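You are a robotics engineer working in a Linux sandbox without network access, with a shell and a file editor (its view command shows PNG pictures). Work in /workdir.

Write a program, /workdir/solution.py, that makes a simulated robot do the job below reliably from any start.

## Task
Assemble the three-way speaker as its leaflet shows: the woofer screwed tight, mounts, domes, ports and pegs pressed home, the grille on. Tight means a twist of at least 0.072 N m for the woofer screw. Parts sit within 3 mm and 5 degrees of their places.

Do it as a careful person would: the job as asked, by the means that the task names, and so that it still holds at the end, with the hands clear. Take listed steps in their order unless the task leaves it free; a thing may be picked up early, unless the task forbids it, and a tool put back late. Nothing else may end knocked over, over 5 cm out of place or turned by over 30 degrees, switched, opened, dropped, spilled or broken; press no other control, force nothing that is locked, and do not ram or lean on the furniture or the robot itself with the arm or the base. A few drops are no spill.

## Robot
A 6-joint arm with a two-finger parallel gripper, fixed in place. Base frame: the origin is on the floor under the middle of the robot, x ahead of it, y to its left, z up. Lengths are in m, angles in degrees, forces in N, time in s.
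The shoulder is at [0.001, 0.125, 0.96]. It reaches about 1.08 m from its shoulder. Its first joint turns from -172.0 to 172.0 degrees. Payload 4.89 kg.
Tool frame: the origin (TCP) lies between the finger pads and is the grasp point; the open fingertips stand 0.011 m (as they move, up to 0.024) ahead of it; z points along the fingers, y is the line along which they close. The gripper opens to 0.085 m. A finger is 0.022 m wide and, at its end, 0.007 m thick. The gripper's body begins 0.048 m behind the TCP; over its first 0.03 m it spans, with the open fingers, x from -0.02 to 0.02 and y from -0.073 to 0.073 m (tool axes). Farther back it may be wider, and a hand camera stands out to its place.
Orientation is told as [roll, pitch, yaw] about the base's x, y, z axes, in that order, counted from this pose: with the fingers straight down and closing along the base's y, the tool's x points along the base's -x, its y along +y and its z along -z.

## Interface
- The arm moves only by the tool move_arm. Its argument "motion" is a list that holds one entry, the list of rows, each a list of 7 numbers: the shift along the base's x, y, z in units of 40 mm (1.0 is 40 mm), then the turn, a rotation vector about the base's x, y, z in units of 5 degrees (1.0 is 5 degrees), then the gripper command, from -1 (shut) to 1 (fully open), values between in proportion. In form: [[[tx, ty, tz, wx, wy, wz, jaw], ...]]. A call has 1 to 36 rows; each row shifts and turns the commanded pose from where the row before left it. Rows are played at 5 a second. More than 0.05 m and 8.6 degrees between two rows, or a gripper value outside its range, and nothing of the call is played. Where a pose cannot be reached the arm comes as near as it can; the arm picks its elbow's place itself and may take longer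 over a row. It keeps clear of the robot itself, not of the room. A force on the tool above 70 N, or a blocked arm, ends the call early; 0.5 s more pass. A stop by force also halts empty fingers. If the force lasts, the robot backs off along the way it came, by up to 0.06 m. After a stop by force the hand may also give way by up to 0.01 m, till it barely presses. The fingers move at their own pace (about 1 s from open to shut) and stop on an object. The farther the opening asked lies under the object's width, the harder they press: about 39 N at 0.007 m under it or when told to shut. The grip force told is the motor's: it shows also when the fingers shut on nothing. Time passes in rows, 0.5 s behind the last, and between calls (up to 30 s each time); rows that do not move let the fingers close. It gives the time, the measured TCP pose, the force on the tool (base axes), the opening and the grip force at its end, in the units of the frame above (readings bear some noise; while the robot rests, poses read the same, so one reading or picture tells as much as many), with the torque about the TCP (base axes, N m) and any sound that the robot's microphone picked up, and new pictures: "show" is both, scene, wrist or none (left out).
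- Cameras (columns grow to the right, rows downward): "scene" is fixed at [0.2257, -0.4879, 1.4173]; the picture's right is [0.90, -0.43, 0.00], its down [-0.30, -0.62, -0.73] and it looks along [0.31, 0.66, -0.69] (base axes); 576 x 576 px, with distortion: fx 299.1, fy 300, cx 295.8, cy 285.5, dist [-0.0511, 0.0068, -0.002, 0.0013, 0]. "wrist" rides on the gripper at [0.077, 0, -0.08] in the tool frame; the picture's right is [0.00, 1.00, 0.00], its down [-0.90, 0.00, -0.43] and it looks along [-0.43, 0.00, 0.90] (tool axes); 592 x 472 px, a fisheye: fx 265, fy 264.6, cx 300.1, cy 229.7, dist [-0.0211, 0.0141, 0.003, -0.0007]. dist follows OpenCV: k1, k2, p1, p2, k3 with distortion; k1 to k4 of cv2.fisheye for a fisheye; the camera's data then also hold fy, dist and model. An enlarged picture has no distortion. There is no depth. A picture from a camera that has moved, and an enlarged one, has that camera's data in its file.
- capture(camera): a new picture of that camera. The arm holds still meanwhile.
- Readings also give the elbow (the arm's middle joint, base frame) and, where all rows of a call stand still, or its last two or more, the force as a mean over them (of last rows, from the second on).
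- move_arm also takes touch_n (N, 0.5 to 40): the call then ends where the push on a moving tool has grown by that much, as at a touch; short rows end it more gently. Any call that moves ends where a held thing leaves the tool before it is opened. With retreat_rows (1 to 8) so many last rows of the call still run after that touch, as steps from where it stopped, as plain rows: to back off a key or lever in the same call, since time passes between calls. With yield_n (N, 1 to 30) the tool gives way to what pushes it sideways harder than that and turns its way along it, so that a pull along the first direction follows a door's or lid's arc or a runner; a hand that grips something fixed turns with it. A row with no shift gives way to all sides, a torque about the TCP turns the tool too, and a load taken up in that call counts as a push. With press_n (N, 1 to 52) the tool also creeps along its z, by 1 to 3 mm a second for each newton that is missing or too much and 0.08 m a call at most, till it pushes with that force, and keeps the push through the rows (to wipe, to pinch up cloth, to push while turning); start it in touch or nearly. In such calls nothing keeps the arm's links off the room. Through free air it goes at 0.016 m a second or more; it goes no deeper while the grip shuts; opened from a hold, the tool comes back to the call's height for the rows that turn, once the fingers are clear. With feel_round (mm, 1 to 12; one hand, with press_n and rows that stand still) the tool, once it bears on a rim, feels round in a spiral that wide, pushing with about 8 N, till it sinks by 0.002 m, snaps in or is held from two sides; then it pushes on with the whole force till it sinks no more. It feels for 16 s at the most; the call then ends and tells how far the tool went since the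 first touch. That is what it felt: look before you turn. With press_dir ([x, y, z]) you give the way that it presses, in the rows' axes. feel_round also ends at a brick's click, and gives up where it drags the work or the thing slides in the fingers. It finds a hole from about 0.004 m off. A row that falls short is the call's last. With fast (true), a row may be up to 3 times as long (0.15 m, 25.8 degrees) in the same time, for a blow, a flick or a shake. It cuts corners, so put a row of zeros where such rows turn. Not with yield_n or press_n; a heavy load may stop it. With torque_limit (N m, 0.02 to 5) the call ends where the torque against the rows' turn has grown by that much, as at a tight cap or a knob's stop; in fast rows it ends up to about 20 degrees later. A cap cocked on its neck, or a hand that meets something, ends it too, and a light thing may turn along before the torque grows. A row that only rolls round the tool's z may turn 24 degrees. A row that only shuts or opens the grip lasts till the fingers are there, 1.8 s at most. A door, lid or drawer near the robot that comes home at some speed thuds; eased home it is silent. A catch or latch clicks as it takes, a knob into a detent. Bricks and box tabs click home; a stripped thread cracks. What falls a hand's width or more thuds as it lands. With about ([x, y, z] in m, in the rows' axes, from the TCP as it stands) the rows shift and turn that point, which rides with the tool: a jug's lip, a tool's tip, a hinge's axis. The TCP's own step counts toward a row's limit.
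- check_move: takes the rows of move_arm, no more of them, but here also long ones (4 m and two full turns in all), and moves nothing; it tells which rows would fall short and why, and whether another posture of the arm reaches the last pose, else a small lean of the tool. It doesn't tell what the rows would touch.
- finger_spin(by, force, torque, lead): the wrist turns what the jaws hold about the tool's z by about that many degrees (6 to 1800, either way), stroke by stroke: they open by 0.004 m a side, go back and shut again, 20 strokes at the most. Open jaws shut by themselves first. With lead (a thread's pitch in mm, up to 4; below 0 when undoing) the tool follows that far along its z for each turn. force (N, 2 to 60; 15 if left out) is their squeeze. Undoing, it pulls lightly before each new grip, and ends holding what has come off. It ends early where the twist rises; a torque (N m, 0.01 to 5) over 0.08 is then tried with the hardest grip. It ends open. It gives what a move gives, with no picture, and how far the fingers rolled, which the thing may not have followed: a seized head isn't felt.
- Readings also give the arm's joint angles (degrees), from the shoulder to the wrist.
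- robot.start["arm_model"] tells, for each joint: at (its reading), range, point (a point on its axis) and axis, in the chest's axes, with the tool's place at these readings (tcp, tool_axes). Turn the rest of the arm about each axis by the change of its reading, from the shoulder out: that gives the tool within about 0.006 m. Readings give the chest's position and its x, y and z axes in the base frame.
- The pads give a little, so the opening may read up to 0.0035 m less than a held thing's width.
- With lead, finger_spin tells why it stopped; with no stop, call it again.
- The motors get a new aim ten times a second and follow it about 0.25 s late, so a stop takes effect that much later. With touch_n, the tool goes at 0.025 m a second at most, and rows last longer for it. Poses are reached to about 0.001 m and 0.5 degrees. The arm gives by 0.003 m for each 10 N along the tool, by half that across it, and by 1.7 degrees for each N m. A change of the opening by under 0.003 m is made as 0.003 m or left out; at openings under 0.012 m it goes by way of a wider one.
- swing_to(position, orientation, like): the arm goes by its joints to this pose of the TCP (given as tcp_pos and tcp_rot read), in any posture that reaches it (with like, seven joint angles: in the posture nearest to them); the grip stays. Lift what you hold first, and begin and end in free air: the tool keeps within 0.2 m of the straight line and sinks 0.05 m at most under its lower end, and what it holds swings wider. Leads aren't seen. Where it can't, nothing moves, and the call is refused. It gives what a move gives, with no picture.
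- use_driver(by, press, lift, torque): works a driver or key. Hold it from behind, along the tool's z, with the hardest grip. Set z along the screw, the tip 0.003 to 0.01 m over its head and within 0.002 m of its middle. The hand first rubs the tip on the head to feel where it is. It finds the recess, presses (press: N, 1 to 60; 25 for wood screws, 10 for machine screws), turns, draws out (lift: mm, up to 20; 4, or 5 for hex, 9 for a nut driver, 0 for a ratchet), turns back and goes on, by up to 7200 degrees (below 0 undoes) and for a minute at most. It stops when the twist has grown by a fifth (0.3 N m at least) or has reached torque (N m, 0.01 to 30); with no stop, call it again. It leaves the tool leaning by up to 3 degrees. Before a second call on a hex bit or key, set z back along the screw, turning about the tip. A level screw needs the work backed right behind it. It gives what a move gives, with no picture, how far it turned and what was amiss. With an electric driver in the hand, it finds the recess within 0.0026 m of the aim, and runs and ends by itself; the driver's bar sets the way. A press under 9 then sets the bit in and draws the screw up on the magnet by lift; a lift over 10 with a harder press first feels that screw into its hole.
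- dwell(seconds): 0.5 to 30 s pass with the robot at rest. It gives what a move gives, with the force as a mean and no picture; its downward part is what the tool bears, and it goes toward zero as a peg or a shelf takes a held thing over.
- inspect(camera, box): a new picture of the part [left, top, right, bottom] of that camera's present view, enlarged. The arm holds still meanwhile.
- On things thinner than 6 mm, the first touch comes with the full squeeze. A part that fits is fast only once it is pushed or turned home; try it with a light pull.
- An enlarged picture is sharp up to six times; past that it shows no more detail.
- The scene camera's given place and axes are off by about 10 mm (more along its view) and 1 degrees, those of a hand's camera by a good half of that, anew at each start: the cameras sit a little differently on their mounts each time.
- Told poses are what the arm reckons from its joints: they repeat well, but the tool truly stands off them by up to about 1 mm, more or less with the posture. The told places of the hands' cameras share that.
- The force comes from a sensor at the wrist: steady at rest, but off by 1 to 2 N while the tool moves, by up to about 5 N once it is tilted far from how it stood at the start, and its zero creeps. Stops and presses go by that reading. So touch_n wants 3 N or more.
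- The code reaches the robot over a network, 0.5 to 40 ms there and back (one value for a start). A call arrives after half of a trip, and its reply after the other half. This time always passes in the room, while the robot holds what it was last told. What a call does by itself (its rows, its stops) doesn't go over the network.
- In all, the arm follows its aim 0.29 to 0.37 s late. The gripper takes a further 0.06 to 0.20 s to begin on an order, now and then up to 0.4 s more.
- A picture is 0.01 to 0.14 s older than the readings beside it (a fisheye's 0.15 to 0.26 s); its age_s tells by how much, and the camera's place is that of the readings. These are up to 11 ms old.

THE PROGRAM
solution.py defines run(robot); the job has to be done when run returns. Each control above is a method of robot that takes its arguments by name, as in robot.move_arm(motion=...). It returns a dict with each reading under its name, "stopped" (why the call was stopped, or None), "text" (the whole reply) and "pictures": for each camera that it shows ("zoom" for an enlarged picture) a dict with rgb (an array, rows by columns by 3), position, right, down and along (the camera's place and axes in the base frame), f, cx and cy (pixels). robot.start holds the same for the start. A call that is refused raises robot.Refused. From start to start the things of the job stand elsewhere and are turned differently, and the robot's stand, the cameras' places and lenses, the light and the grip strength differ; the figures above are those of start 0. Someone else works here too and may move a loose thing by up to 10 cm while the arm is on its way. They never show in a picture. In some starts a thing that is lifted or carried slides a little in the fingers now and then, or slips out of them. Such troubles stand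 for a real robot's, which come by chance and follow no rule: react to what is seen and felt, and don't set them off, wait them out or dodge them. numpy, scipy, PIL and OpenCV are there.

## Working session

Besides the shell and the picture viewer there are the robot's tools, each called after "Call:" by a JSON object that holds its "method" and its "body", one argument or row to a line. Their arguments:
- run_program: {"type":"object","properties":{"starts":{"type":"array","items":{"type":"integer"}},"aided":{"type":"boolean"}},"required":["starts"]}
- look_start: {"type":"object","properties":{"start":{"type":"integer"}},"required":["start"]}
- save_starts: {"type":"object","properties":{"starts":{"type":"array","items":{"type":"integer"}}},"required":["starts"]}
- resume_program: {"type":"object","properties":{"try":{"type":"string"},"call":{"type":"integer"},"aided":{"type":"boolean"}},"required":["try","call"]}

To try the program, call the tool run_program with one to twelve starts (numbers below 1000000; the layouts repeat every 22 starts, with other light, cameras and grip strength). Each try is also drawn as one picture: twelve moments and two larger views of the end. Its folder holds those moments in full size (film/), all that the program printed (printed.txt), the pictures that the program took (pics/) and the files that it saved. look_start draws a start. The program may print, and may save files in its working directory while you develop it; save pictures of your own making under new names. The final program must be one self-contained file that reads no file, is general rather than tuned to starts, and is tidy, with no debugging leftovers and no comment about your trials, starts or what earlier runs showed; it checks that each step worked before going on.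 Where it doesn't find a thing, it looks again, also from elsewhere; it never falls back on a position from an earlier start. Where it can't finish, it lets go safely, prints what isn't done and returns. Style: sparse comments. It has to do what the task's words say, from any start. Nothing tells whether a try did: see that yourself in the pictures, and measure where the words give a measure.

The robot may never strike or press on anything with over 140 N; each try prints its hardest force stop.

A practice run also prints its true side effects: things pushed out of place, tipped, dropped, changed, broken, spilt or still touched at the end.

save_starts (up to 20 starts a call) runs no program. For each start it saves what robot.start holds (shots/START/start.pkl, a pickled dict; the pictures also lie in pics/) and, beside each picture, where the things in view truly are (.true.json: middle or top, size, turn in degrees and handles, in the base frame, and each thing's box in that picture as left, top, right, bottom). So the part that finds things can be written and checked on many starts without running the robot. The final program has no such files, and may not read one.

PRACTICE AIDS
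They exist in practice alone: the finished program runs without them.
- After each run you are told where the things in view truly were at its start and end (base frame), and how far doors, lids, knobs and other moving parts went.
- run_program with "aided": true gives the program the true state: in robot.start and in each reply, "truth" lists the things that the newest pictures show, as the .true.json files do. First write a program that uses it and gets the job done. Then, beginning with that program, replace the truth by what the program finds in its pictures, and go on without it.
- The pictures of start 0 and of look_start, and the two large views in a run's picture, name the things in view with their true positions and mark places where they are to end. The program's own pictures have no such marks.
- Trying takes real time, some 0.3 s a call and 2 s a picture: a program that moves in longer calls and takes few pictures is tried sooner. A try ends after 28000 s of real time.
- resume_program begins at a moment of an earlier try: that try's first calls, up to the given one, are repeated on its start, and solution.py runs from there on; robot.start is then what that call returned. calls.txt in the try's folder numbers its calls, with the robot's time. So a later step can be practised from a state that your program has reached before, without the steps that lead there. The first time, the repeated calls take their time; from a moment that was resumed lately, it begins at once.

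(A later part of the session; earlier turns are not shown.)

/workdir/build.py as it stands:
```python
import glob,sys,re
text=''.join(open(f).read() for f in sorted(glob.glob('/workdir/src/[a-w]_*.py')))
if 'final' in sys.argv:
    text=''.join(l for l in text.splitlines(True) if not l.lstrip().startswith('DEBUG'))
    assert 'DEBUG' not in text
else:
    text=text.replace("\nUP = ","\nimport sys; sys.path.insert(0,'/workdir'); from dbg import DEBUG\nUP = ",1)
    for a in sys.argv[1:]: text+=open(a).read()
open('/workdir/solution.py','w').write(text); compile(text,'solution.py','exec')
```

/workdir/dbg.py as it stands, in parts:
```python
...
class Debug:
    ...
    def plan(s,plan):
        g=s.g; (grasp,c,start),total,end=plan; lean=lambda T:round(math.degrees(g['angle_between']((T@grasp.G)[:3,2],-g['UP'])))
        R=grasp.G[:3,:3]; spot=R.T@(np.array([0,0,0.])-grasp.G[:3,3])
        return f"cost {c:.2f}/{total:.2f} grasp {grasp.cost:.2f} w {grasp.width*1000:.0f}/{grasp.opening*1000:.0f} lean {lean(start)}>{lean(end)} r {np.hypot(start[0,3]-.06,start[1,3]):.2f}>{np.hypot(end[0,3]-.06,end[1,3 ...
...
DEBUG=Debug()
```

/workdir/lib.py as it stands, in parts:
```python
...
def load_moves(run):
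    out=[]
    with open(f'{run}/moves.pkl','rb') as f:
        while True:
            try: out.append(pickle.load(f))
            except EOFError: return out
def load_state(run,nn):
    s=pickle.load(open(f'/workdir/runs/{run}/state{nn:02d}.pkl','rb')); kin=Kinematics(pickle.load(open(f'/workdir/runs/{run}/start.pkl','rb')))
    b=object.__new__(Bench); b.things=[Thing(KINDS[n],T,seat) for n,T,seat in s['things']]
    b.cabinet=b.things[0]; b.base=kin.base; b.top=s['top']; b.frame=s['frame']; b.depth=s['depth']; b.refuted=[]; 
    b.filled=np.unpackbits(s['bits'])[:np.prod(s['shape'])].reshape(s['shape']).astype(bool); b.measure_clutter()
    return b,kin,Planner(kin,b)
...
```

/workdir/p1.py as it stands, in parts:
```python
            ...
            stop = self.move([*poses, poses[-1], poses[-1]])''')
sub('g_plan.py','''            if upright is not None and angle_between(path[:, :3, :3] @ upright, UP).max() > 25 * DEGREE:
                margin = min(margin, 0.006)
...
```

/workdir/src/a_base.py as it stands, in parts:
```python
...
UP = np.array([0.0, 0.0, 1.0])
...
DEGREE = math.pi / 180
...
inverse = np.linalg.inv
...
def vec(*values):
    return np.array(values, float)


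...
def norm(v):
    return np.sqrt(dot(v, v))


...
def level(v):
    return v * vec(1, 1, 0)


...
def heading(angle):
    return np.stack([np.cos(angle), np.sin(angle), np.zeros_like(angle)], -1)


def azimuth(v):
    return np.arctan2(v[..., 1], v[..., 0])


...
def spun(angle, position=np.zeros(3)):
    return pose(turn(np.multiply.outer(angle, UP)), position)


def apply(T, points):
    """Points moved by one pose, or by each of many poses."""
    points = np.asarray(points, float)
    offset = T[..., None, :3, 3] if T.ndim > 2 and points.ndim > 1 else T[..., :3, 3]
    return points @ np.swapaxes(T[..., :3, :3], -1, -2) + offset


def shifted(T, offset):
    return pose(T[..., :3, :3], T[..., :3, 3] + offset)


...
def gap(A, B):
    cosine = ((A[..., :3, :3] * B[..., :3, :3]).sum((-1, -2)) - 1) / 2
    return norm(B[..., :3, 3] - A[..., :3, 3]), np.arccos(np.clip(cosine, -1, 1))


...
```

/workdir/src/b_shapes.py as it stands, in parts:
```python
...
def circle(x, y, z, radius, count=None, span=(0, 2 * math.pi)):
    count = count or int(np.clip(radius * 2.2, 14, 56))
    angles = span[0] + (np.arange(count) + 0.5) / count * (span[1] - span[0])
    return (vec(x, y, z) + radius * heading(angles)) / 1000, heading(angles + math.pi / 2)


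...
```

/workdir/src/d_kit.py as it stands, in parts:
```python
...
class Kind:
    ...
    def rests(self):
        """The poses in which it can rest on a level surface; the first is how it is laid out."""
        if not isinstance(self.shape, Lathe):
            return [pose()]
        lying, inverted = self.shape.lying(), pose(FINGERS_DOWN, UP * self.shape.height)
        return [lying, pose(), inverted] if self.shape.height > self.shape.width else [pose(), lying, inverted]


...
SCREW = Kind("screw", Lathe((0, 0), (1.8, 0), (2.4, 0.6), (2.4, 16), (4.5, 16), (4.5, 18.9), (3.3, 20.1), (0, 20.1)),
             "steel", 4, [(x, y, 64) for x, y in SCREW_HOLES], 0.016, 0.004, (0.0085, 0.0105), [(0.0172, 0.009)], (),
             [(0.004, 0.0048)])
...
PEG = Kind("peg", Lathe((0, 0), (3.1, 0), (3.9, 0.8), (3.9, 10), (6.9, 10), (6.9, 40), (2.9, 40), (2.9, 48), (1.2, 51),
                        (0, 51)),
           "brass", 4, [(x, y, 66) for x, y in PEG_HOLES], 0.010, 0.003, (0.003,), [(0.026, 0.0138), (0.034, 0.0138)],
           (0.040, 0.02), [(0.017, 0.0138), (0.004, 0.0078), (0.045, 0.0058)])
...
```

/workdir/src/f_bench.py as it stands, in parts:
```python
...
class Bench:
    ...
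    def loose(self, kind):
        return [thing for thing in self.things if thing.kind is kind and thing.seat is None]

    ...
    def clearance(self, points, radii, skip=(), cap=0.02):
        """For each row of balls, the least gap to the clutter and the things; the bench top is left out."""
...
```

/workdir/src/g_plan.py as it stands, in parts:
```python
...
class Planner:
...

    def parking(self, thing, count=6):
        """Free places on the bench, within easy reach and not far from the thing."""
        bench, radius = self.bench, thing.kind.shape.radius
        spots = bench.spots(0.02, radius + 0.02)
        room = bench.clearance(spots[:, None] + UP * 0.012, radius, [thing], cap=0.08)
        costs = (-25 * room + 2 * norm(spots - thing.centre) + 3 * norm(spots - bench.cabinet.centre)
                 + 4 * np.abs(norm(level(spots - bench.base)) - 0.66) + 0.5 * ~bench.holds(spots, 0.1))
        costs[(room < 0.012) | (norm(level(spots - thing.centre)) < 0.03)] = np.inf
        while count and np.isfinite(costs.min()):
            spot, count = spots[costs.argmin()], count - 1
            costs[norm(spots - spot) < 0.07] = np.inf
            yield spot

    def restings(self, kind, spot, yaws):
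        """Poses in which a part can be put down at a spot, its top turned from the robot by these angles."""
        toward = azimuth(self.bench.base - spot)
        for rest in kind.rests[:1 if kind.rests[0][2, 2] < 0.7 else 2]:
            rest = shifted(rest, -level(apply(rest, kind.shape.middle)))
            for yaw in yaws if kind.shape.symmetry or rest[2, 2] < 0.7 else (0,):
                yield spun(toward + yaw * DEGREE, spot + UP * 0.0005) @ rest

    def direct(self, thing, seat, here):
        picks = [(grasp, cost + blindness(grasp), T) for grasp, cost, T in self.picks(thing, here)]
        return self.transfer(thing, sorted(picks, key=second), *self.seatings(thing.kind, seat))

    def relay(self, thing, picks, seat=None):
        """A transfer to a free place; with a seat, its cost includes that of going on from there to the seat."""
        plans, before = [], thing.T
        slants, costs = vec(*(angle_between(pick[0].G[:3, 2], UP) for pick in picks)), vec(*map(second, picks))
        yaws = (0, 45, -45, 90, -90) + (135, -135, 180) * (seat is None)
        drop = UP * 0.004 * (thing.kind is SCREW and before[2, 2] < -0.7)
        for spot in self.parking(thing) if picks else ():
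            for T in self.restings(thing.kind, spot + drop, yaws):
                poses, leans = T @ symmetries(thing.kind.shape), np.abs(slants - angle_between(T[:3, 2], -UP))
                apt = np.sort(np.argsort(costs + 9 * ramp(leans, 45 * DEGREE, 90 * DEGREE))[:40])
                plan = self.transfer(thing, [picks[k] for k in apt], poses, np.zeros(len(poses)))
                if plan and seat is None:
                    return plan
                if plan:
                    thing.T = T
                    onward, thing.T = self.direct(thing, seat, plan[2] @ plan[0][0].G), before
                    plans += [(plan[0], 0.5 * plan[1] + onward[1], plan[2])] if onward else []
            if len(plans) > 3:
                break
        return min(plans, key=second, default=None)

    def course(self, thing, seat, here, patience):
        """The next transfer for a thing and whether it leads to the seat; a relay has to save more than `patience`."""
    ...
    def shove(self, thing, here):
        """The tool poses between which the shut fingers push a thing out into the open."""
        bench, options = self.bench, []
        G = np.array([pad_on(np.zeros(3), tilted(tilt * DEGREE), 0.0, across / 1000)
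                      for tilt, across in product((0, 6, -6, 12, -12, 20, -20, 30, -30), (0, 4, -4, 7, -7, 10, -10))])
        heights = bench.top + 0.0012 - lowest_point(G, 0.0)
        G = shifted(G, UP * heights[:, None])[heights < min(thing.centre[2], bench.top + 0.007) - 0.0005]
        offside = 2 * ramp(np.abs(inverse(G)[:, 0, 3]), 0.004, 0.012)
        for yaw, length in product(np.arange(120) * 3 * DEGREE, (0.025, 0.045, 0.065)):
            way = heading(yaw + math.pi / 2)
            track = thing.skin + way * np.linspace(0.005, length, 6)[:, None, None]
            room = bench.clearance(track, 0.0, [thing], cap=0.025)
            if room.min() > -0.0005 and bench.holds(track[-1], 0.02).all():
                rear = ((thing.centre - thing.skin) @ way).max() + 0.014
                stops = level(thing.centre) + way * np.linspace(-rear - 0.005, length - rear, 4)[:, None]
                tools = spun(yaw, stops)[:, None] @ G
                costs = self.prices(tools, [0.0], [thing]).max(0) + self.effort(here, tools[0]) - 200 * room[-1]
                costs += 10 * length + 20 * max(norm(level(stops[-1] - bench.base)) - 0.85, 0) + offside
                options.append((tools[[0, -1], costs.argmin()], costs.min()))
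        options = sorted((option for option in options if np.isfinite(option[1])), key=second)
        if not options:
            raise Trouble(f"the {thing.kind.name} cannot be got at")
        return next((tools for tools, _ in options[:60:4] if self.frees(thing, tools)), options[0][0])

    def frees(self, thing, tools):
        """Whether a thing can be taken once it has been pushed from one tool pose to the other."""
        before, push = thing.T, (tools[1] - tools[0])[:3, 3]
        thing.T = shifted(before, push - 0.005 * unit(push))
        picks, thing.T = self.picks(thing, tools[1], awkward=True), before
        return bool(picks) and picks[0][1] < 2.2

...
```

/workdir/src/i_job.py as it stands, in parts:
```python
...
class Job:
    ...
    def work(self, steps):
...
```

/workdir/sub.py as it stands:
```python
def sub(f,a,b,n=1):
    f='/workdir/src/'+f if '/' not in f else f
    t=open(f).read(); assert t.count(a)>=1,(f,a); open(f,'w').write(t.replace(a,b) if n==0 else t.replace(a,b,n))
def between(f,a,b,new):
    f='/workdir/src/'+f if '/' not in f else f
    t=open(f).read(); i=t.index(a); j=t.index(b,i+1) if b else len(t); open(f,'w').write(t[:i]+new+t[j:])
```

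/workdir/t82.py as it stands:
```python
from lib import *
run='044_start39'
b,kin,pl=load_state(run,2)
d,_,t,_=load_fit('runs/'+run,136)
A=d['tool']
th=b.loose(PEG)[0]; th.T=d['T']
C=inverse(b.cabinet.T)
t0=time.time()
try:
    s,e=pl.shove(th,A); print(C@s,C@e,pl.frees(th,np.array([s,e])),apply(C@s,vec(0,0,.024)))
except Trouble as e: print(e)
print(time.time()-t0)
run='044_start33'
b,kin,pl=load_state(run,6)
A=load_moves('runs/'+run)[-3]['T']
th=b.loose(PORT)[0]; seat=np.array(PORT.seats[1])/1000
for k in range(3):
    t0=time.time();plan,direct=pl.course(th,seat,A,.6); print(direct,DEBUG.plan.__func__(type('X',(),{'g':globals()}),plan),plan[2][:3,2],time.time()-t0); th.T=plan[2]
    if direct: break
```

```bash
cd /workdir && export OMP_NUM_THREADS=1 OPENBLAS_NUM_THREADS=1 && python3 - <<'E'
from sub import *
between('g_plan.py','    def restings(','    def direct(','''    def restings(self, kind, spot, anyhow):
        """Poses in which a part can be put down at a spot: those that suit its fitting, and then any other."""
        toward, yaws = azimuth(self.bench.base - spot), (0, 45, -45, 90, -90) + (135, -135, 180) * anyhow
        for rest in kind.rests[:3 if anyhow else 1 if kind.rests[0][2, 2] < 0.7 else 2]:
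            rest = shifted(rest, -level(apply(rest, kind.shape.middle)))
            for yaw in yaws if kind.shape.symmetry or abs(rest[2, 2]) < 0.7 else (0,):
                yield spun(toward + yaw * DEGREE, spot + UP * 0.0005) @ rest

''')
sub('g_plan.py','''        yaws = (0, 45, -45, 90, -90) + (135, -135, 180) * (seat is None)
''','')
sub('g_plan.py','spot + drop, yaws)','spot + drop, seat is None)')
sub('g_plan.py','''            if room.min() > -0.0005 and''','''            if room.min() > tightest and''')
sub('g_plan.py','''        offside = 2 *''','''        tightest = min(bench.clearance(thing.skin, 0.0, [thing]), 0) - 0.0005
        offside = 2 *''')
E
python3 t82.py
```

```text
[[-0.0063  1.     -0.0007 -0.0015]
 [ 0.9945  0.0063  0.1045 -0.1026]
 [ 0.1045  0.     -0.9945  0.0266]
 [ 0.      0.      0.      1.    ]] [[-0.0063  1.     -0.0007  0.0285]
 [ 0.9945  0.0063  0.1045 -0.1024]
 [ 0.1045  0.     -0.9945  0.0266]
 [ 0.      0.      0.      1.    ]] False [-0.0015 -0.1001  0.0027]
9.020134925842285
False cost 0.39/0.55 grasp 0.08 w 26/37 lean 22>23 r 0.87>0.82 z 773.9 [ 0.  0. -1.] 3.3173751831054688
False cost 2.54/3.80 grasp 1.10 w 35/46 lean 52>43 r 0.82>0.56 z 733.7 [ 0.5995 -0.794   0.1011] 6.852085113525391
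True cost 1.05/2.34 grasp 0.16 w 35/46 lean 47>37 r 0.56>0.68 z 761.9 [0. 0. 1.] 1.5463342666625977
```

```bash
cd /workdir && cat > e4.py <<'E'
thing=bench.loose(PEG)[0]; bench.things.remove(thing); job.last_seen=[vec(0.72,0.44,0.9)]
arm.opening=0.025
steps=job.steps()
for t in bench.things:
    if t.seat is not None: t.seat=min((x[3] for x in steps if x[2] is t.kind),key=lambda x:norm(x-t.seat))
job.work(steps[-2:])
E
python3 resume.py 044_start39 2 : e4.py; grep -n " 156[0-9]\.[0-9] s" runs/044_start39/calls.txt
```

```text
['702 1514.9 s move_arm', '703 1514.9 s inspect', '704 1515.0 s inspect'] 1514.9
721:721 1563.0 s move_arm
722:722 1564.5 s move_arm
723:723 1565.4 s move_arm
724:724 1566.7 s move_arm
```

Call:
{"method": "resume_program", "body": {
  "try": "044_start39",
  "call": 724
}}

```text
start 39: the program ran to its end; ended at 1941 s after 156 calls; force stops 0; side effects: none; picture: runs/045_start39/film.png
truly, at the start (base frame, m): three-way cabinet middle [0.766, 0.325, 0.758], turned 135.0 degrees; square woofer middle [0.985, 0.237, 0.753], turned -54.0 degrees; slatted grille middle [0.528, 0.599, 0.725], turned -34.0 degrees; woofer screw middle [0.588, 0.155, 0.723], turned -53.0 degrees; midrange mount middle [0.516, 0.286, 0.74], turned 73.0 degrees; dome midrange middle [0.953, 0.113, 0.739], turned -135.0 degrees; tweeter mount middle [0.608, 0.258, 0.735], turned 134.0 degrees; dome tweeter middle [0.749, -0.013, 0.734], turned -41.0 degrees; bass port middle [0.665, 0.099, 0.736], turned -49.0 degrees; bass port middle [0.922, -0.071, 0.736], turned -96.0 degrees; grille peg middle [0.543, 0.626, 0.737], turned -65.0 degrees; grille peg middle [0.524, 0.182, 0.727], turned 145.0 degrees; grille peg middle [0.701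, 0.569, 0.727], turned -19.0 degrees; grille peg middle [0.348, 0.54, 0.727], turned 27.0 degrees; screw block middle [0.788, 0.025, 0.73], turned -45.0 degrees
truly, at the end (base frame, m): three-way cabinet middle [0.764, 0.322, 0.758], turned 135.0 degrees; square woofer middle [0.807, 0.277, 0.785], turned -45.0 degrees; slatted grille middle [0.764, 0.322, 0.831], turned -45.0 degrees; midrange mount middle [0.747, 0.339, 0.782], turned 173.0 degrees; dome midrange middle [0.747, 0.339, 0.795], turned -156.0 degrees; tweeter mount middle [0.693, 0.393, 0.787], turned 146.0 degrees; dome tweeter middle [0.693, 0.393, 0.8], turned -12.0 degrees; bass port middle [0.681, 0.336, 0.778], turned -150.0 degrees; bass port middle [0.751, 0.405, 0.778], turned -120.0 degrees; grille peg middle [0.628, 0.365, 0.812], turned -91.0 degrees; grille peg middle [0.722, 0.458, 0.812], turned 20.0 degrees; leaflet middle [0.935, 0.556, 0.853], turned -44.0 degrees; screw block middle [0.788, 0.025, 0.73], turned -45.0 degrees; electric cross screwdriver middle [1.018, 0.01, 0.879], turned 44.0 degrees
the peg could not be taken where it was; trying again
the peg could not be taken where it was; trying again
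the peg could not be taken where it was; trying again
stopped in row 5: the held thing left the tool; trying again
the cabinet was not made out; trying again
The speaker is assembled.
```

```bash
cd /workdir && cut -c1-190 runs/045_start39/log.txt | grep -v cand
```

```text
1567.7  1335 ===== peg 4 home
1585.4  1364    #1 anyhow peg q 0.79 d [0. 0. 0.] rot [0. 0. 0.] axis [-0.87  0.49  0.  ] at [ 42.87 -89.83   7.16] evidence 0.7788155 mat 0.5708
1599.7  1378    #2 examine peg q 0.83 d [ 0.22 -0.1   0.23] rot [ 0.16  0.29 -0.07]
1604.1  1385    #3 examine peg q 0.83 d [-0.15  0.05 -0.2 ] rot [ 0.13  0.24 -0.02]
1630.7  1421 TROUBLE the peg could not be taken where it was
1649.1  1452    #4 anyhow peg q 0.81 d [0. 0. 0.] rot [0. 0. 0.] axis [-0.87  0.49  0.  ] at [ 64.04 -89.75   7.16] evidence 0.69302607 mat 0.5674
1663.6  1466    #5 examine peg q 0.81 d [0.11 0.13 0.13] rot [0.17 0.31 0.  ]
1667.5  1472    #6 examine peg q 0.82 d [-0.05  0.09 -0.05] rot [-0.01 -0.02  0.09]
1693.0  1503 TROUBLE the peg could not be taken where it was
1711.8  1533    #7 anyhow peg q 0.78 d [0. 0. 0.] rot [0. 0. 0.] axis [-0.88  0.47 -0.  ] at [ 86.12 -89.84   7.16] evidence 0.7044269 mat 0.5803
1727.1  1546    #8 examine peg q 0.76 d [ 0.24 -0.04  0.11] rot [ 0.2   0.38 -0.2 ]
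1731.2  1551    #9 examine peg q 0.72 d [0.08 0.17 0.46] rot [0.03 0.06 0.05]
1756.1  1582 TROUBLE the peg could not be taken where it was
1773.6  1610    #10 anyhow peg q 0.73 d [0. 0. 0.] rot [0. 0. 0.] axis [-0.92  0.4   0.  ] at [147.54 -88.08   7.16] evidence 0.6970286 mat 0.7828
1773.6  1614 plan peg direct False cost 1.15/2.84 grasp 0.80 w 6/17 lean 7>8 r 0.84>0.65 z 726.2
1792.6  1630    #11 examine peg q 0.57 d [ 0.02 -0.03  0.  ] rot [-0.    0.   -0.03]
1799.0  1635 grip peg width 0.0054 miss [ 0.19  0.39 -0.02] left 0 air 1.607
1810.5  1648 plan peg direct True cost 1.67/2.21 grasp 0.50 w 14/25 lean 53>37 r 0.65>0.80 z 787.3
1815.4  1651    #12 examine peg q 0.85 d [ 0.79 -1.02  0.  ] rot [ 0.    0.   -0.04]
1821.3  1656 grip peg width 0.0136 miss [-0.8  -0.01 -0.08] left 0 air 1.434
1824.3  1660    move {} | stopped in row 5: the held thing left the tool | thud F [-2.2, -0.3, -0.4] err [ -75.2  -264.27   89.47]
1824.3  1660 TROUBLE stopped in row 5: the held thing left the tool
1838.8  1686    #13 anyhow peg q 0.79 d [0. 0. 0.] rot [0. 0. 0.] axis [-0.86  0.51  0.  ] at [-44.37 171.88   7.16] evidence 0.698686 mat 1
1838.8  1686 plan peg direct True cost 2.32/3.00 grasp 1.40 w 14/25 lean 45>45 r 0.65>0.80 z 787.3
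1856.3  1700    #14 examine peg q 0.67 d [ 0.61 -0.33  0.  ] rot [-0.   -0.    0.18]
1862.6  1704 grip peg width 0.0136 miss [0.34 0.55 0.33] left 0 air 3.055
1870.2  1718    #15 regauge peg q 0.84 d [0.14 0.18 0.6 ] rot [ 0.06  0.81 -0.01]
1870.2  1718    #16 register cabinet q 0.25 d [-0.24  0.5   0.04] rot [0.   0.   0.02]
1870.2  1718    #17 register cabinet q 0.25 d [-0.33  0.56  0.01] rot [0.   0.   0.03]
1874.6  1726 TROUBLE the cabinet was not made out
1878.2  1734    #18 regauge peg q 0.84 d [-0.04 -0.1   0.48] rot [-0.01  0.13  0.  ]
1878.2  1735    #19 register cabinet q 0.3 d [ 0.38 -0.1   0.  ] rot [ 0.    0.   -0.07]
1878.2  1735    #20 register cabinet q 0.3 d [ 0.42 -0.11  0.  ] rot [ 0.    0.   -0.07]
1881.7  1743    move {'touch_n': 6} | stopped in row 11: touch |  F [-1.0, -0.3, 0.2] err [ 0.49 -0.06  7.11]
1881.7  1743 insert peg depth 3.893 of 7 off [ 0.49 -0.06  3.11] [-1.0, -0.3, 0.2]
1884.2  1750    move {'touch_n': 12} | stopped in row 10: touch |  F [-1.0, 0.2, 0.2] err [ 0.1 -0.1 12.3]
1884.2  1750 driven 5.593 [-1.0, 0.2, 0.2] None
1886.5  1755    #21 register cabinet q 0.2 d [0.34 0.01 0.01] rot [ 0.    0.   -0.07]
1886.5  1755    #22 register cabinet q 0.2 d [ 0.26 -0.03  0.  ] rot [ 0.    0.   -0.11]
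1886.5  1755    #23 sight peg q 0.77 d [0.36 0.05 2.12] rot [-0.33 -0.28 -0.  ] rise 4.12 astray 0.46 tilt [ 0.43 -0.03]
1892.6  1762    #24 register cabinet q 0.95 d [ 0.21 -0.48  0.17] rot [ 0.    0.   -0.14]
1898.8  1771    move {'press_n': 36, 'press_dir': [0, 0, -1]} |  | snap F [-6.3, -1.7, 35.1] err [ 0.32  0.25 -7.53]
1898.8  1771 push snap 0.0061 [-6.3, -1.7, 35.1]
1903.5  1776 peg after snap
1903.5  1778    #25 register cabinet q 0.9 d [-0.05 -0.11 -0.  ] rot [ 0.    0.   -0.02]
1903.5  1778    #26 sight peg q 0.83 d [-0.08 -0.02 -0.67] rot [0.4  0.57 0.  ] rise -0.67 astray 0.21 tilt [-0.26 -0.17]
1903.5  1778 checkpoint 1 cpu 101 MB 479
1903.5  1778 ===== grille home
1903.5  1778 plan grille direct True cost 0.57/0.63 grasp 0.25 w 38/49 lean 0>0 r 0.76>0.77 z 825.0
1910.5  1783    #27 examine grille q 0.92 d [0.17 0.25 0.  ] rot [ 0.    0.   -0.01]
1916.2  1787 grip grille width 0.0377 miss [ 0.29  0.1  -0.01] left 0 air 3.29
1922.1  1796    #28 regauge grille q 0.89 d [-0.23  0.43 -0.33] rot [0.01 0.11 0.09]
1922.1  1796    #29 register cabinet q 0.68 d [ 0.   -0.49  0.3 ] rot [0.   0.   0.07]
1925.8  1802 insert grille depth 11.44 of 11 off [ 0.12  0.39 -0.44] [-1.0, -0.3, -1.1]
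1928.4  1807    #30 register cabinet q 0.96 d [ 0.37 -0.3  -0.31] rot [ 0.    0.   -0.07]
1928.4  1807    #31 sight grille q 0.93 d [-0.01  0.57 -2.57] rot [-0.08 -0.07  0.14] rise -0.57 astray 0.58 tilt [ 0.1 -0. ]
1931.6  1811    #32 register cabinet q 0.87 d [ 0.09 -0.02 -0.45] rot [ 0.    0.   -0.01]
1935.8  1822 push None 0.0221 [-3.2, -0.6, 13.8]
1938.4  1826    #33 register cabinet q 0.94 d [ 0.13 -0.19 -0.31] rot [ 0.    0.   -0.01]
1938.4  1826    #34 sight grille q 0.91 d [-0.26  0.11  0.54] rot [0.   0.11 0.08] rise -0.03 astray 0.74 tilt [ 0.02 -0.08]
1938.4  1826 checkpoint 0 cpu 102 MB 479
```

```bash
cd /workdir && python3 - <<'E'
from sub import *
sub('g_plan.py','''        return next((tools for tools, _ in options[:60:4] if self.frees(thing, tools)), options[0][0])
''','''        longest = max(options, key=lambda option: gap(*option[0])[0] - 0.005 * option[1])[0]
        return next((tools for tools, _ in options[:60:4] if self.frees(thing, tools)), longest)
''')
E
for s in 24 56 29 33 39; do echo == $s; grep "TROUBLE" runs/044_start$s/log.txt | grep -v "could not be taken\|got at"| cut -c1-100; done; n=$(grep -n "cannot be brought" runs/044_start24/log.txt | cut -d: -f1); sed -n "$((n-22)),$((n+8))p" runs/044_start24/log.txt | cut -c1-190 | grep -v cand
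```

```text
== 24
 149.6   371 TROUBLE rehearsed drop of woofer
 382.6   645 TROUBLE rehearsed drop of screw
 555.3   821 TROUBLE the screw cannot be brought to its place
 596.0   848 TROUBLE rehearsed drop of screw
1174.8  1390 TROUBLE rehearsed drop of midrange dome
1223.3  1447 TROUBLE rehearsed drop of midrange dome
== 56
 766.9  1011 TROUBLE rehearsed drop of tweeter mount
 902.4  1120 TROUBLE rehearsed drop of midrange dome
 983.1  1202 TROUBLE stopped in row 3: the held thing left the tool
1154.7  1380 TROUBLE rehearsed drop of port
1511.3  1769 TROUBLE rehearsed drop of grille
== 29
 119.1   313 TROUBLE the woofer is not where it was
 160.4   356 TROUBLE rehearsed drop of woofer
 904.8  1080 TROUBLE rehearsed drop of tweeter mount
1017.9  1190 TROUBLE rehearsed drop of tweeter dome
1194.8  1383 TROUBLE rehearsed drop of port
1628.3  1829 TROUBLE rehearsed drop of grille
== 33
 131.5   281 TROUBLE rehearsed drop of woofer
 248.9   435 TROUBLE rehearsed drop of screw
 935.0  1127 TROUBLE rehearsed drop of midrange mount
1128.9  1318 TROUBLE rehearsed drop of port
== 39
 282.9   491 TROUBLE stopped in row 4: the held thing left the tool
 348.1   555 TROUBLE rehearsed drop of screw
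 854.1  1043 TROUBLE rehearsed drop of midrange mount
1066.3  1272 TROUBLE rehearsed drop of midrange dome
1113.6  1324 TROUBLE stopped in row 4: the held thing left the tool
1565.4  1766 TROUBLE rehearsed drop of peg
2147.0  2414 TROUBLE no loose peg was found
2332.1  2621 TROUBLE no loose peg was found
 479.0   741    #34 regauge screw q 0.58 d [-0.25  0.16 -0.06] rot [ 0.88 -0.29 -0.  ]
 479.0   741    #35 regauge screw q 0.6 d [-0.23  0.18 -0.14] rot [ 2.18 -0.49  0.  ]
 479.0   741    #36 register cabinet q 0.62 d [-0.98  0.63  0.38] rot [ 0.    0.   -0.35]
 482.0   744    move {'touch_n': 6} | stopped in row 8: touch |  F [1.3, 0.9, 1.4] err [ 0.19 -0.99  7.33]
 482.0   744 insert screw depth 0.1702 of 7.5 off [ 0.19 -0.99  7.33] [1.3, 0.9, 1.4]
 490.9   765    move {'press_n': 6, 'press_dir': [0, 0, -1], 'feel_round': 3} | stopped in row 5: it sank and bears again, or is held from two sides |  F [2.2, 0.0, 1.6] err [ -1.6  -1.4 -11
 490.9   765 feel time: 490.9 tcp_pos: [0.6879, 0.1222, 0.8227] tcp_rot: [0.0, -22.9, 75.0] ft_force: [2.2, 0.0, 1.6] mean force: [1.12, 0.3, 5.3] moment: [0.02, 0.23, 0.09] grip_width: 0.00
 490.9   765 felt 11.17 off [-1.41 -2.39 -3.67] 0.7606 0
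 493.5   769    #37 register cabinet q 0.61 d [-0.51 -0.33 -0.15] rot [ 0.    0.   -0.08]
 493.5   770    #38 sight screw q 0.81 d [-0.13 -0.11 -0.24] rot [ 2.15 -0.27 -0.  ] rise 4.26 astray 0.22 tilt [-1.72 -1.32]
 493.5   770 checkpoint 16 cpu 148 MB 680
 493.5   770 ===== screw 4 set in
 493.5   772 plan screw direct False cost 0.98/4.76 grasp 0.88 w 21/32 lean 0>0 r 0.75>0.85 z 722.7
 500.6   776    #39 examine screw q 0.43 d [ 1.12 -1.84  0.  ] rot [0.   0.   4.61]
 506.6   780 grip screw width 0.0203 miss [0.2  0.18 0.65] left 0 air 0.7533
 513.5   788    move {'touch_n': 4} | stopped in row 9: touch |  F [-0.2, -0.3, 1.1] err [0.26 0.72 2.02]
 516.2   790 plan screw direct False cost 0.72/4.49 grasp 0.55 w 9/20 lean 0>0 r 0.85>0.88 z 722.7
 522.2   795    #40 examine screw q 0.42 d [-0.54  1.97  0.  ] rot [-0.   -0.    1.76]
 528.2   798 grip screw width 0.0088 miss [-0.33  0.27  0.44] left 0 air 0.6337
 537.4   808 plan screw direct False cost 0.56/4.41 grasp 0.55 w 9/20 lean 0>0 r 0.88>0.85 z 722.7
 540.0   810    #41 examine screw q 0.43 d [0.25 0.98 0.  ] rot [-0.   -0.   -1.65]
 546.1   813 grip screw width 0.0088 miss [ 0.07 -0.07  0.39] left 0 air 0.6865
 555.3   821 TROUBLE the screw cannot be brought to its place
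 555.3   822 plan screw direct False cost 0.57/4.74 grasp 0.25 w 9/20 lean 0>0 r 0.85>0.88 z 722.7
 562.4   826    #42 examine screw q 0.29 d [1.59 0.21 0.  ] rot [ 0.   -0.    0.97]
 568.7   829 grip screw width 0.0088 miss [ 0.18 -0.07  0.48] left 0 air 0.6865
 576.4   837    move {'touch_n': 4} | stopped in row 9: touch |  F [0.2, 0.1, 0.7] err [ 0.02 -0.39  1.71]
 579.2   839 plan screw direct True cost 2.75/4.54 grasp 1.10 w 9/20 lean 52>30 r 0.88>0.71 z 791.8
 583.2   842    #43 examine screw q 0.42 d [ 1.36 -0.92  0.  ] rot [ 0.   -0.   -2.76]
 589.3   844 grip screw width 0.0088 miss [-0.26 -0.47  0.72] left 0 air 0.9864
 593.5   847 DROPPED screw 0.1563 6 45 [0.9  0.16 0.88] [ 0.06 -0.17  0.16] thud
```

```bash
cd /workdir && export OMP_NUM_THREADS=1 OPENBLAS_NUM_THREADS=1 && cat > t84.py <<'E'
from lib import *
run='044_start24'
b,kin,pl=load_state(run,16)
A=[m for m in load_moves('runs/'+run) if m['t']<494][-1]['T']
th=b.loose(SCREW)[0]; seat=np.array(SCREW.seats[3])/1000
D=type('X',(),{'g':globals()})
print(th.centre)
for spot in pl.parking(th,10):
    print(spot,norm(level(spot-b.base)).round(2))
    for T in pl.restings(SCREW,spot,False):
        th2=th.T; th.T=T; p=pl.direct(th,seat,A); th.T=th2
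        print('     ',p and DEBUG.plan.__func__(D,p))
H=np.where(b.filled.any(-1),b.filled.shape[2]-np.argmax(b.filled[...,::-1],-1),0)
im=cv2.applyColorMap((H.T[::-1]*4).astype(np.uint8),cv2.COLORMAP_JET); im=cv2.resize(im,None,fx=5,fy=5,interpolation=cv2.INTER_NEAREST)
def mark(P,c,r=1):
    for p in (apply(inverse(b.frame),P)-b.ORIGIN)/b.CELL: cv2.circle(im,(int(p[0]*5),int((H.shape[1]-p[1])*5)),r,c,-1)
for t in b.things: mark(t.skin,(255,255,255) if t is not th else (0,0,255))
mark(np.array(list(pl.parking(th,10))),(0,255,0),4); mark(apply(b.cabinet.T,seat)[None],(0,0,255),4)
mark(b.base+.66*heading(np.arange(0,6.3,.02)),(0,255,255))
cv2.imwrite('v/a.png',im)
E
python3 t84.py
```

```text
[0.7898 0.131  0.723 ]
[0.8909 0.1366 0.7199] 0.84
      cost 1.07/4.23 grasp 0.85 w 9/20 lean 15>68 r 0.85>0.71 z 793.8
      cost 0.99/4.17 grasp 0.85 w 9/20 lean 15>68 r 0.85>0.71 z 793.8
      cost 3.74/6.88 grasp 0.55 w 9/20 lean 15>68 r 0.85>0.71 z 793.8
      cost 1.03/4.21 grasp 0.85 w 9/20 lean 15>68 r 0.84>0.71 z 793.8
      cost 2.36/5.51 grasp 0.85 w 9/20 lean 15>68 r 0.84>0.71 z 793.8
[0.6363 0.3345 0.7199] 0.67
      cost 2.27/4.17 grasp 1.10 w 9/20 lean 52>30 r 0.68>0.71 z 791.8
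      None
      cost 1.97/3.50 grasp 1.10 w 9/20 lean 52>30 r 0.67>0.71 z 791.8
      cost 3.90/7.22 grasp 0.55 w 9/20 lean 15>68 r 0.67>0.71 z 793.8
      cost 2.16/2.97 grasp 1.10 w 9/20 lean 60>23 r 0.67>0.71 z 791.8
[0.7353 0.0376 0.7199] 0.68
      None
      cost 0.96/4.17 grasp 0.85 w 9/20 lean 15>68 r 0.68>0.71 z 793.8
      cost 2.95/6.11 grasp 0.85 w 9/20 lean 15>68 r 0.68>0.71 z 793.8
      cost 0.96/4.17 grasp 0.85 w 9/20 lean 15>68 r 0.68>0.71 z 793.8
      cost 4.20/7.35 grasp 0.55 w 9/20 lean 15>68 r 0.68>0.71 z 793.8
[0.9333 0.0658 0.7199] 0.88
      cost 1.07/4.22 grasp 0.85 w 9/20 lean 15>68 r 0.89>0.71 z 793.8
      cost 2.18/3.98 grasp 1.10 w 9/20 lean 52>30 r 0.88>0.71 z 791.8
      cost 1.16/4.30 grasp 0.85 w 9/20 lean 15>68 r 0.88>0.71 z 793.8
      cost 1.05/4.24 grasp 0.85 w 9/20 lean 15>68 r 0.88>0.71 z 793.8
      cost 1.26/4.42 grasp 0.85 w 9/20 lean 15>68 r 0.88>0.71 z 793.8
[0.8201 0.1507 0.7199] 0.77
      None
      None
      None
      cost 0.99/4.18 grasp 0.85 w 9/20 lean 15>68 r 0.78>0.71 z 793.8
      None
[0.9757 0.1366 0.7199] 0.93
      cost 1.08/4.23 grasp 0.85 w 9/20 lean 15>68 r 0.94>0.71 z 793.8
      cost 1.05/4.22 grasp 0.85 w 9/20 lean 15>68 r 0.93>0.71 z 793.8
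      cost 1.18/4.32 grasp 0.85 w 9/20 lean 15>68 r 0.93>0.71 z 793.8
      None
      None
[0.6646 0.0517 0.7199] 0.61
      cost 1.05/4.23 grasp 0.85 w 9/20 lean 15>68 r 0.62>0.71 z 793.8
      cost 0.96/4.19 grasp 0.85 w 9/20 lean 15>68 r 0.61>0.71 z 793.8
      None
      cost 0.96/4.18 grasp 0.85 w 9/20 lean 15>68 r 0.61>0.71 z 793.8
      None
[0.905  0.2073 0.7199] 0.87
      None
      cost 1.01/4.18 grasp 0.85 w 9/20 lean 15>68 r 0.88>0.71 z 793.8
      cost 3.75/6.89 grasp 0.55 w 9/20 lean 15>68 r 0.88>0.71 z 793.8
      cost 1.05/4.24 grasp 0.85 w 9/20 lean 15>68 r 0.87>0.71 z 793.8
      None
[0.5939 0.2638 0.7199] 0.6
      cost 2.32/4.22 grasp 1.10 w 9/20 lean 52>30 r 0.61>0.71 z 791.8
      None
      cost 2.12/3.67 grasp 1.10 w 9/20 lean 52>30 r 0.60>0.71 z 791.8
      None
      cost 2.15/2.97 grasp 1.10 w 9/20 lean 60>23 r 0.60>0.71 z 791.8
[ 0.7919 -0.019   0.7199] 0.73
      cost 1.79/4.94 grasp 0.85 w 9/20 lean 15>68 r 0.74>0.71 z 793.8
      cost 0.97/4.17 grasp 0.85 w 9/20 lean 15>68 r 0.74>0.71 z 793.8
      cost 1.14/4.29 grasp 0.85 w 9/20 lean 15>68 r 0.74>0.71 z 793.8
      cost 1.39/4.60 grasp 0.85 w 9/20 lean 15>68 r 0.73>0.71 z 793.8
      cost 1.23/4.39 grasp 0.85 w 9/20 lean 15>68 r 0.73>0.71 z 793.8
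```

View /workdir/v/a.png

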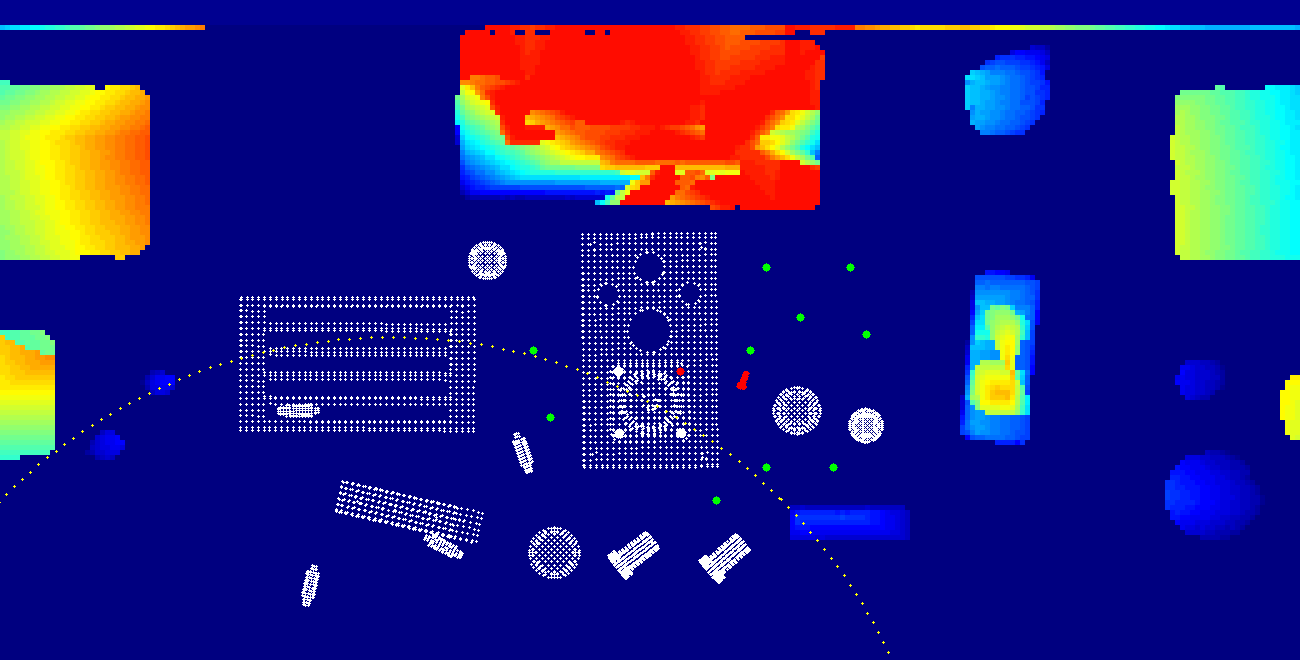

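```bash
cd /workdir && export OMP_NUM_THREADS=1 OPENBLAS_NUM_THREADS=1 && python3 - <<'E'
from sub import *
sub('g_plan.py','''            if len(plans) > 3:
''','''            if len(plans) > 3 and min(map(second, plans)) < 2.8 + 0.08 * len(plans):
''')
sub('g_plan.py','def parking(self, thing, count=6):','def parking(self, thing, count=9):')
E
cat > t85.py <<'E'
from lib import *
run='044_start24'
b,kin,pl=load_state(run,16)
A=[m for m in load_moves('runs/'+run) if m['t']<494][-1]['T']
th=b.loose(SCREW)[0]; seat=np.array(SCREW.seats[3])/1000
D=type('X',(),{'g':globals()})
for k in range(3):
    t0=time.time();plan,direct=pl.course(th,seat,A,.6); print(direct,DEBUG.plan.__func__(D,plan),plan[2][:3,2],time.time()-t0); th.T=plan[2]
    if direct: break
E
python3 t85.py; python3 build.py stress.py; cp -r src old/src_ctx7a
```

```text
False cost 1.14/3.87 grasp 1.05 w 21/32 lean 0>0 r 0.75>0.67 z 722.7 [-0.4975  0.8568  0.1357] 4.143260717391968
True cost 2.16/2.97 grasp 1.10 w 9/20 lean 60>23 r 0.67>0.71 z 791.8 [0. 0. 1.] 0.13047361373901367
```

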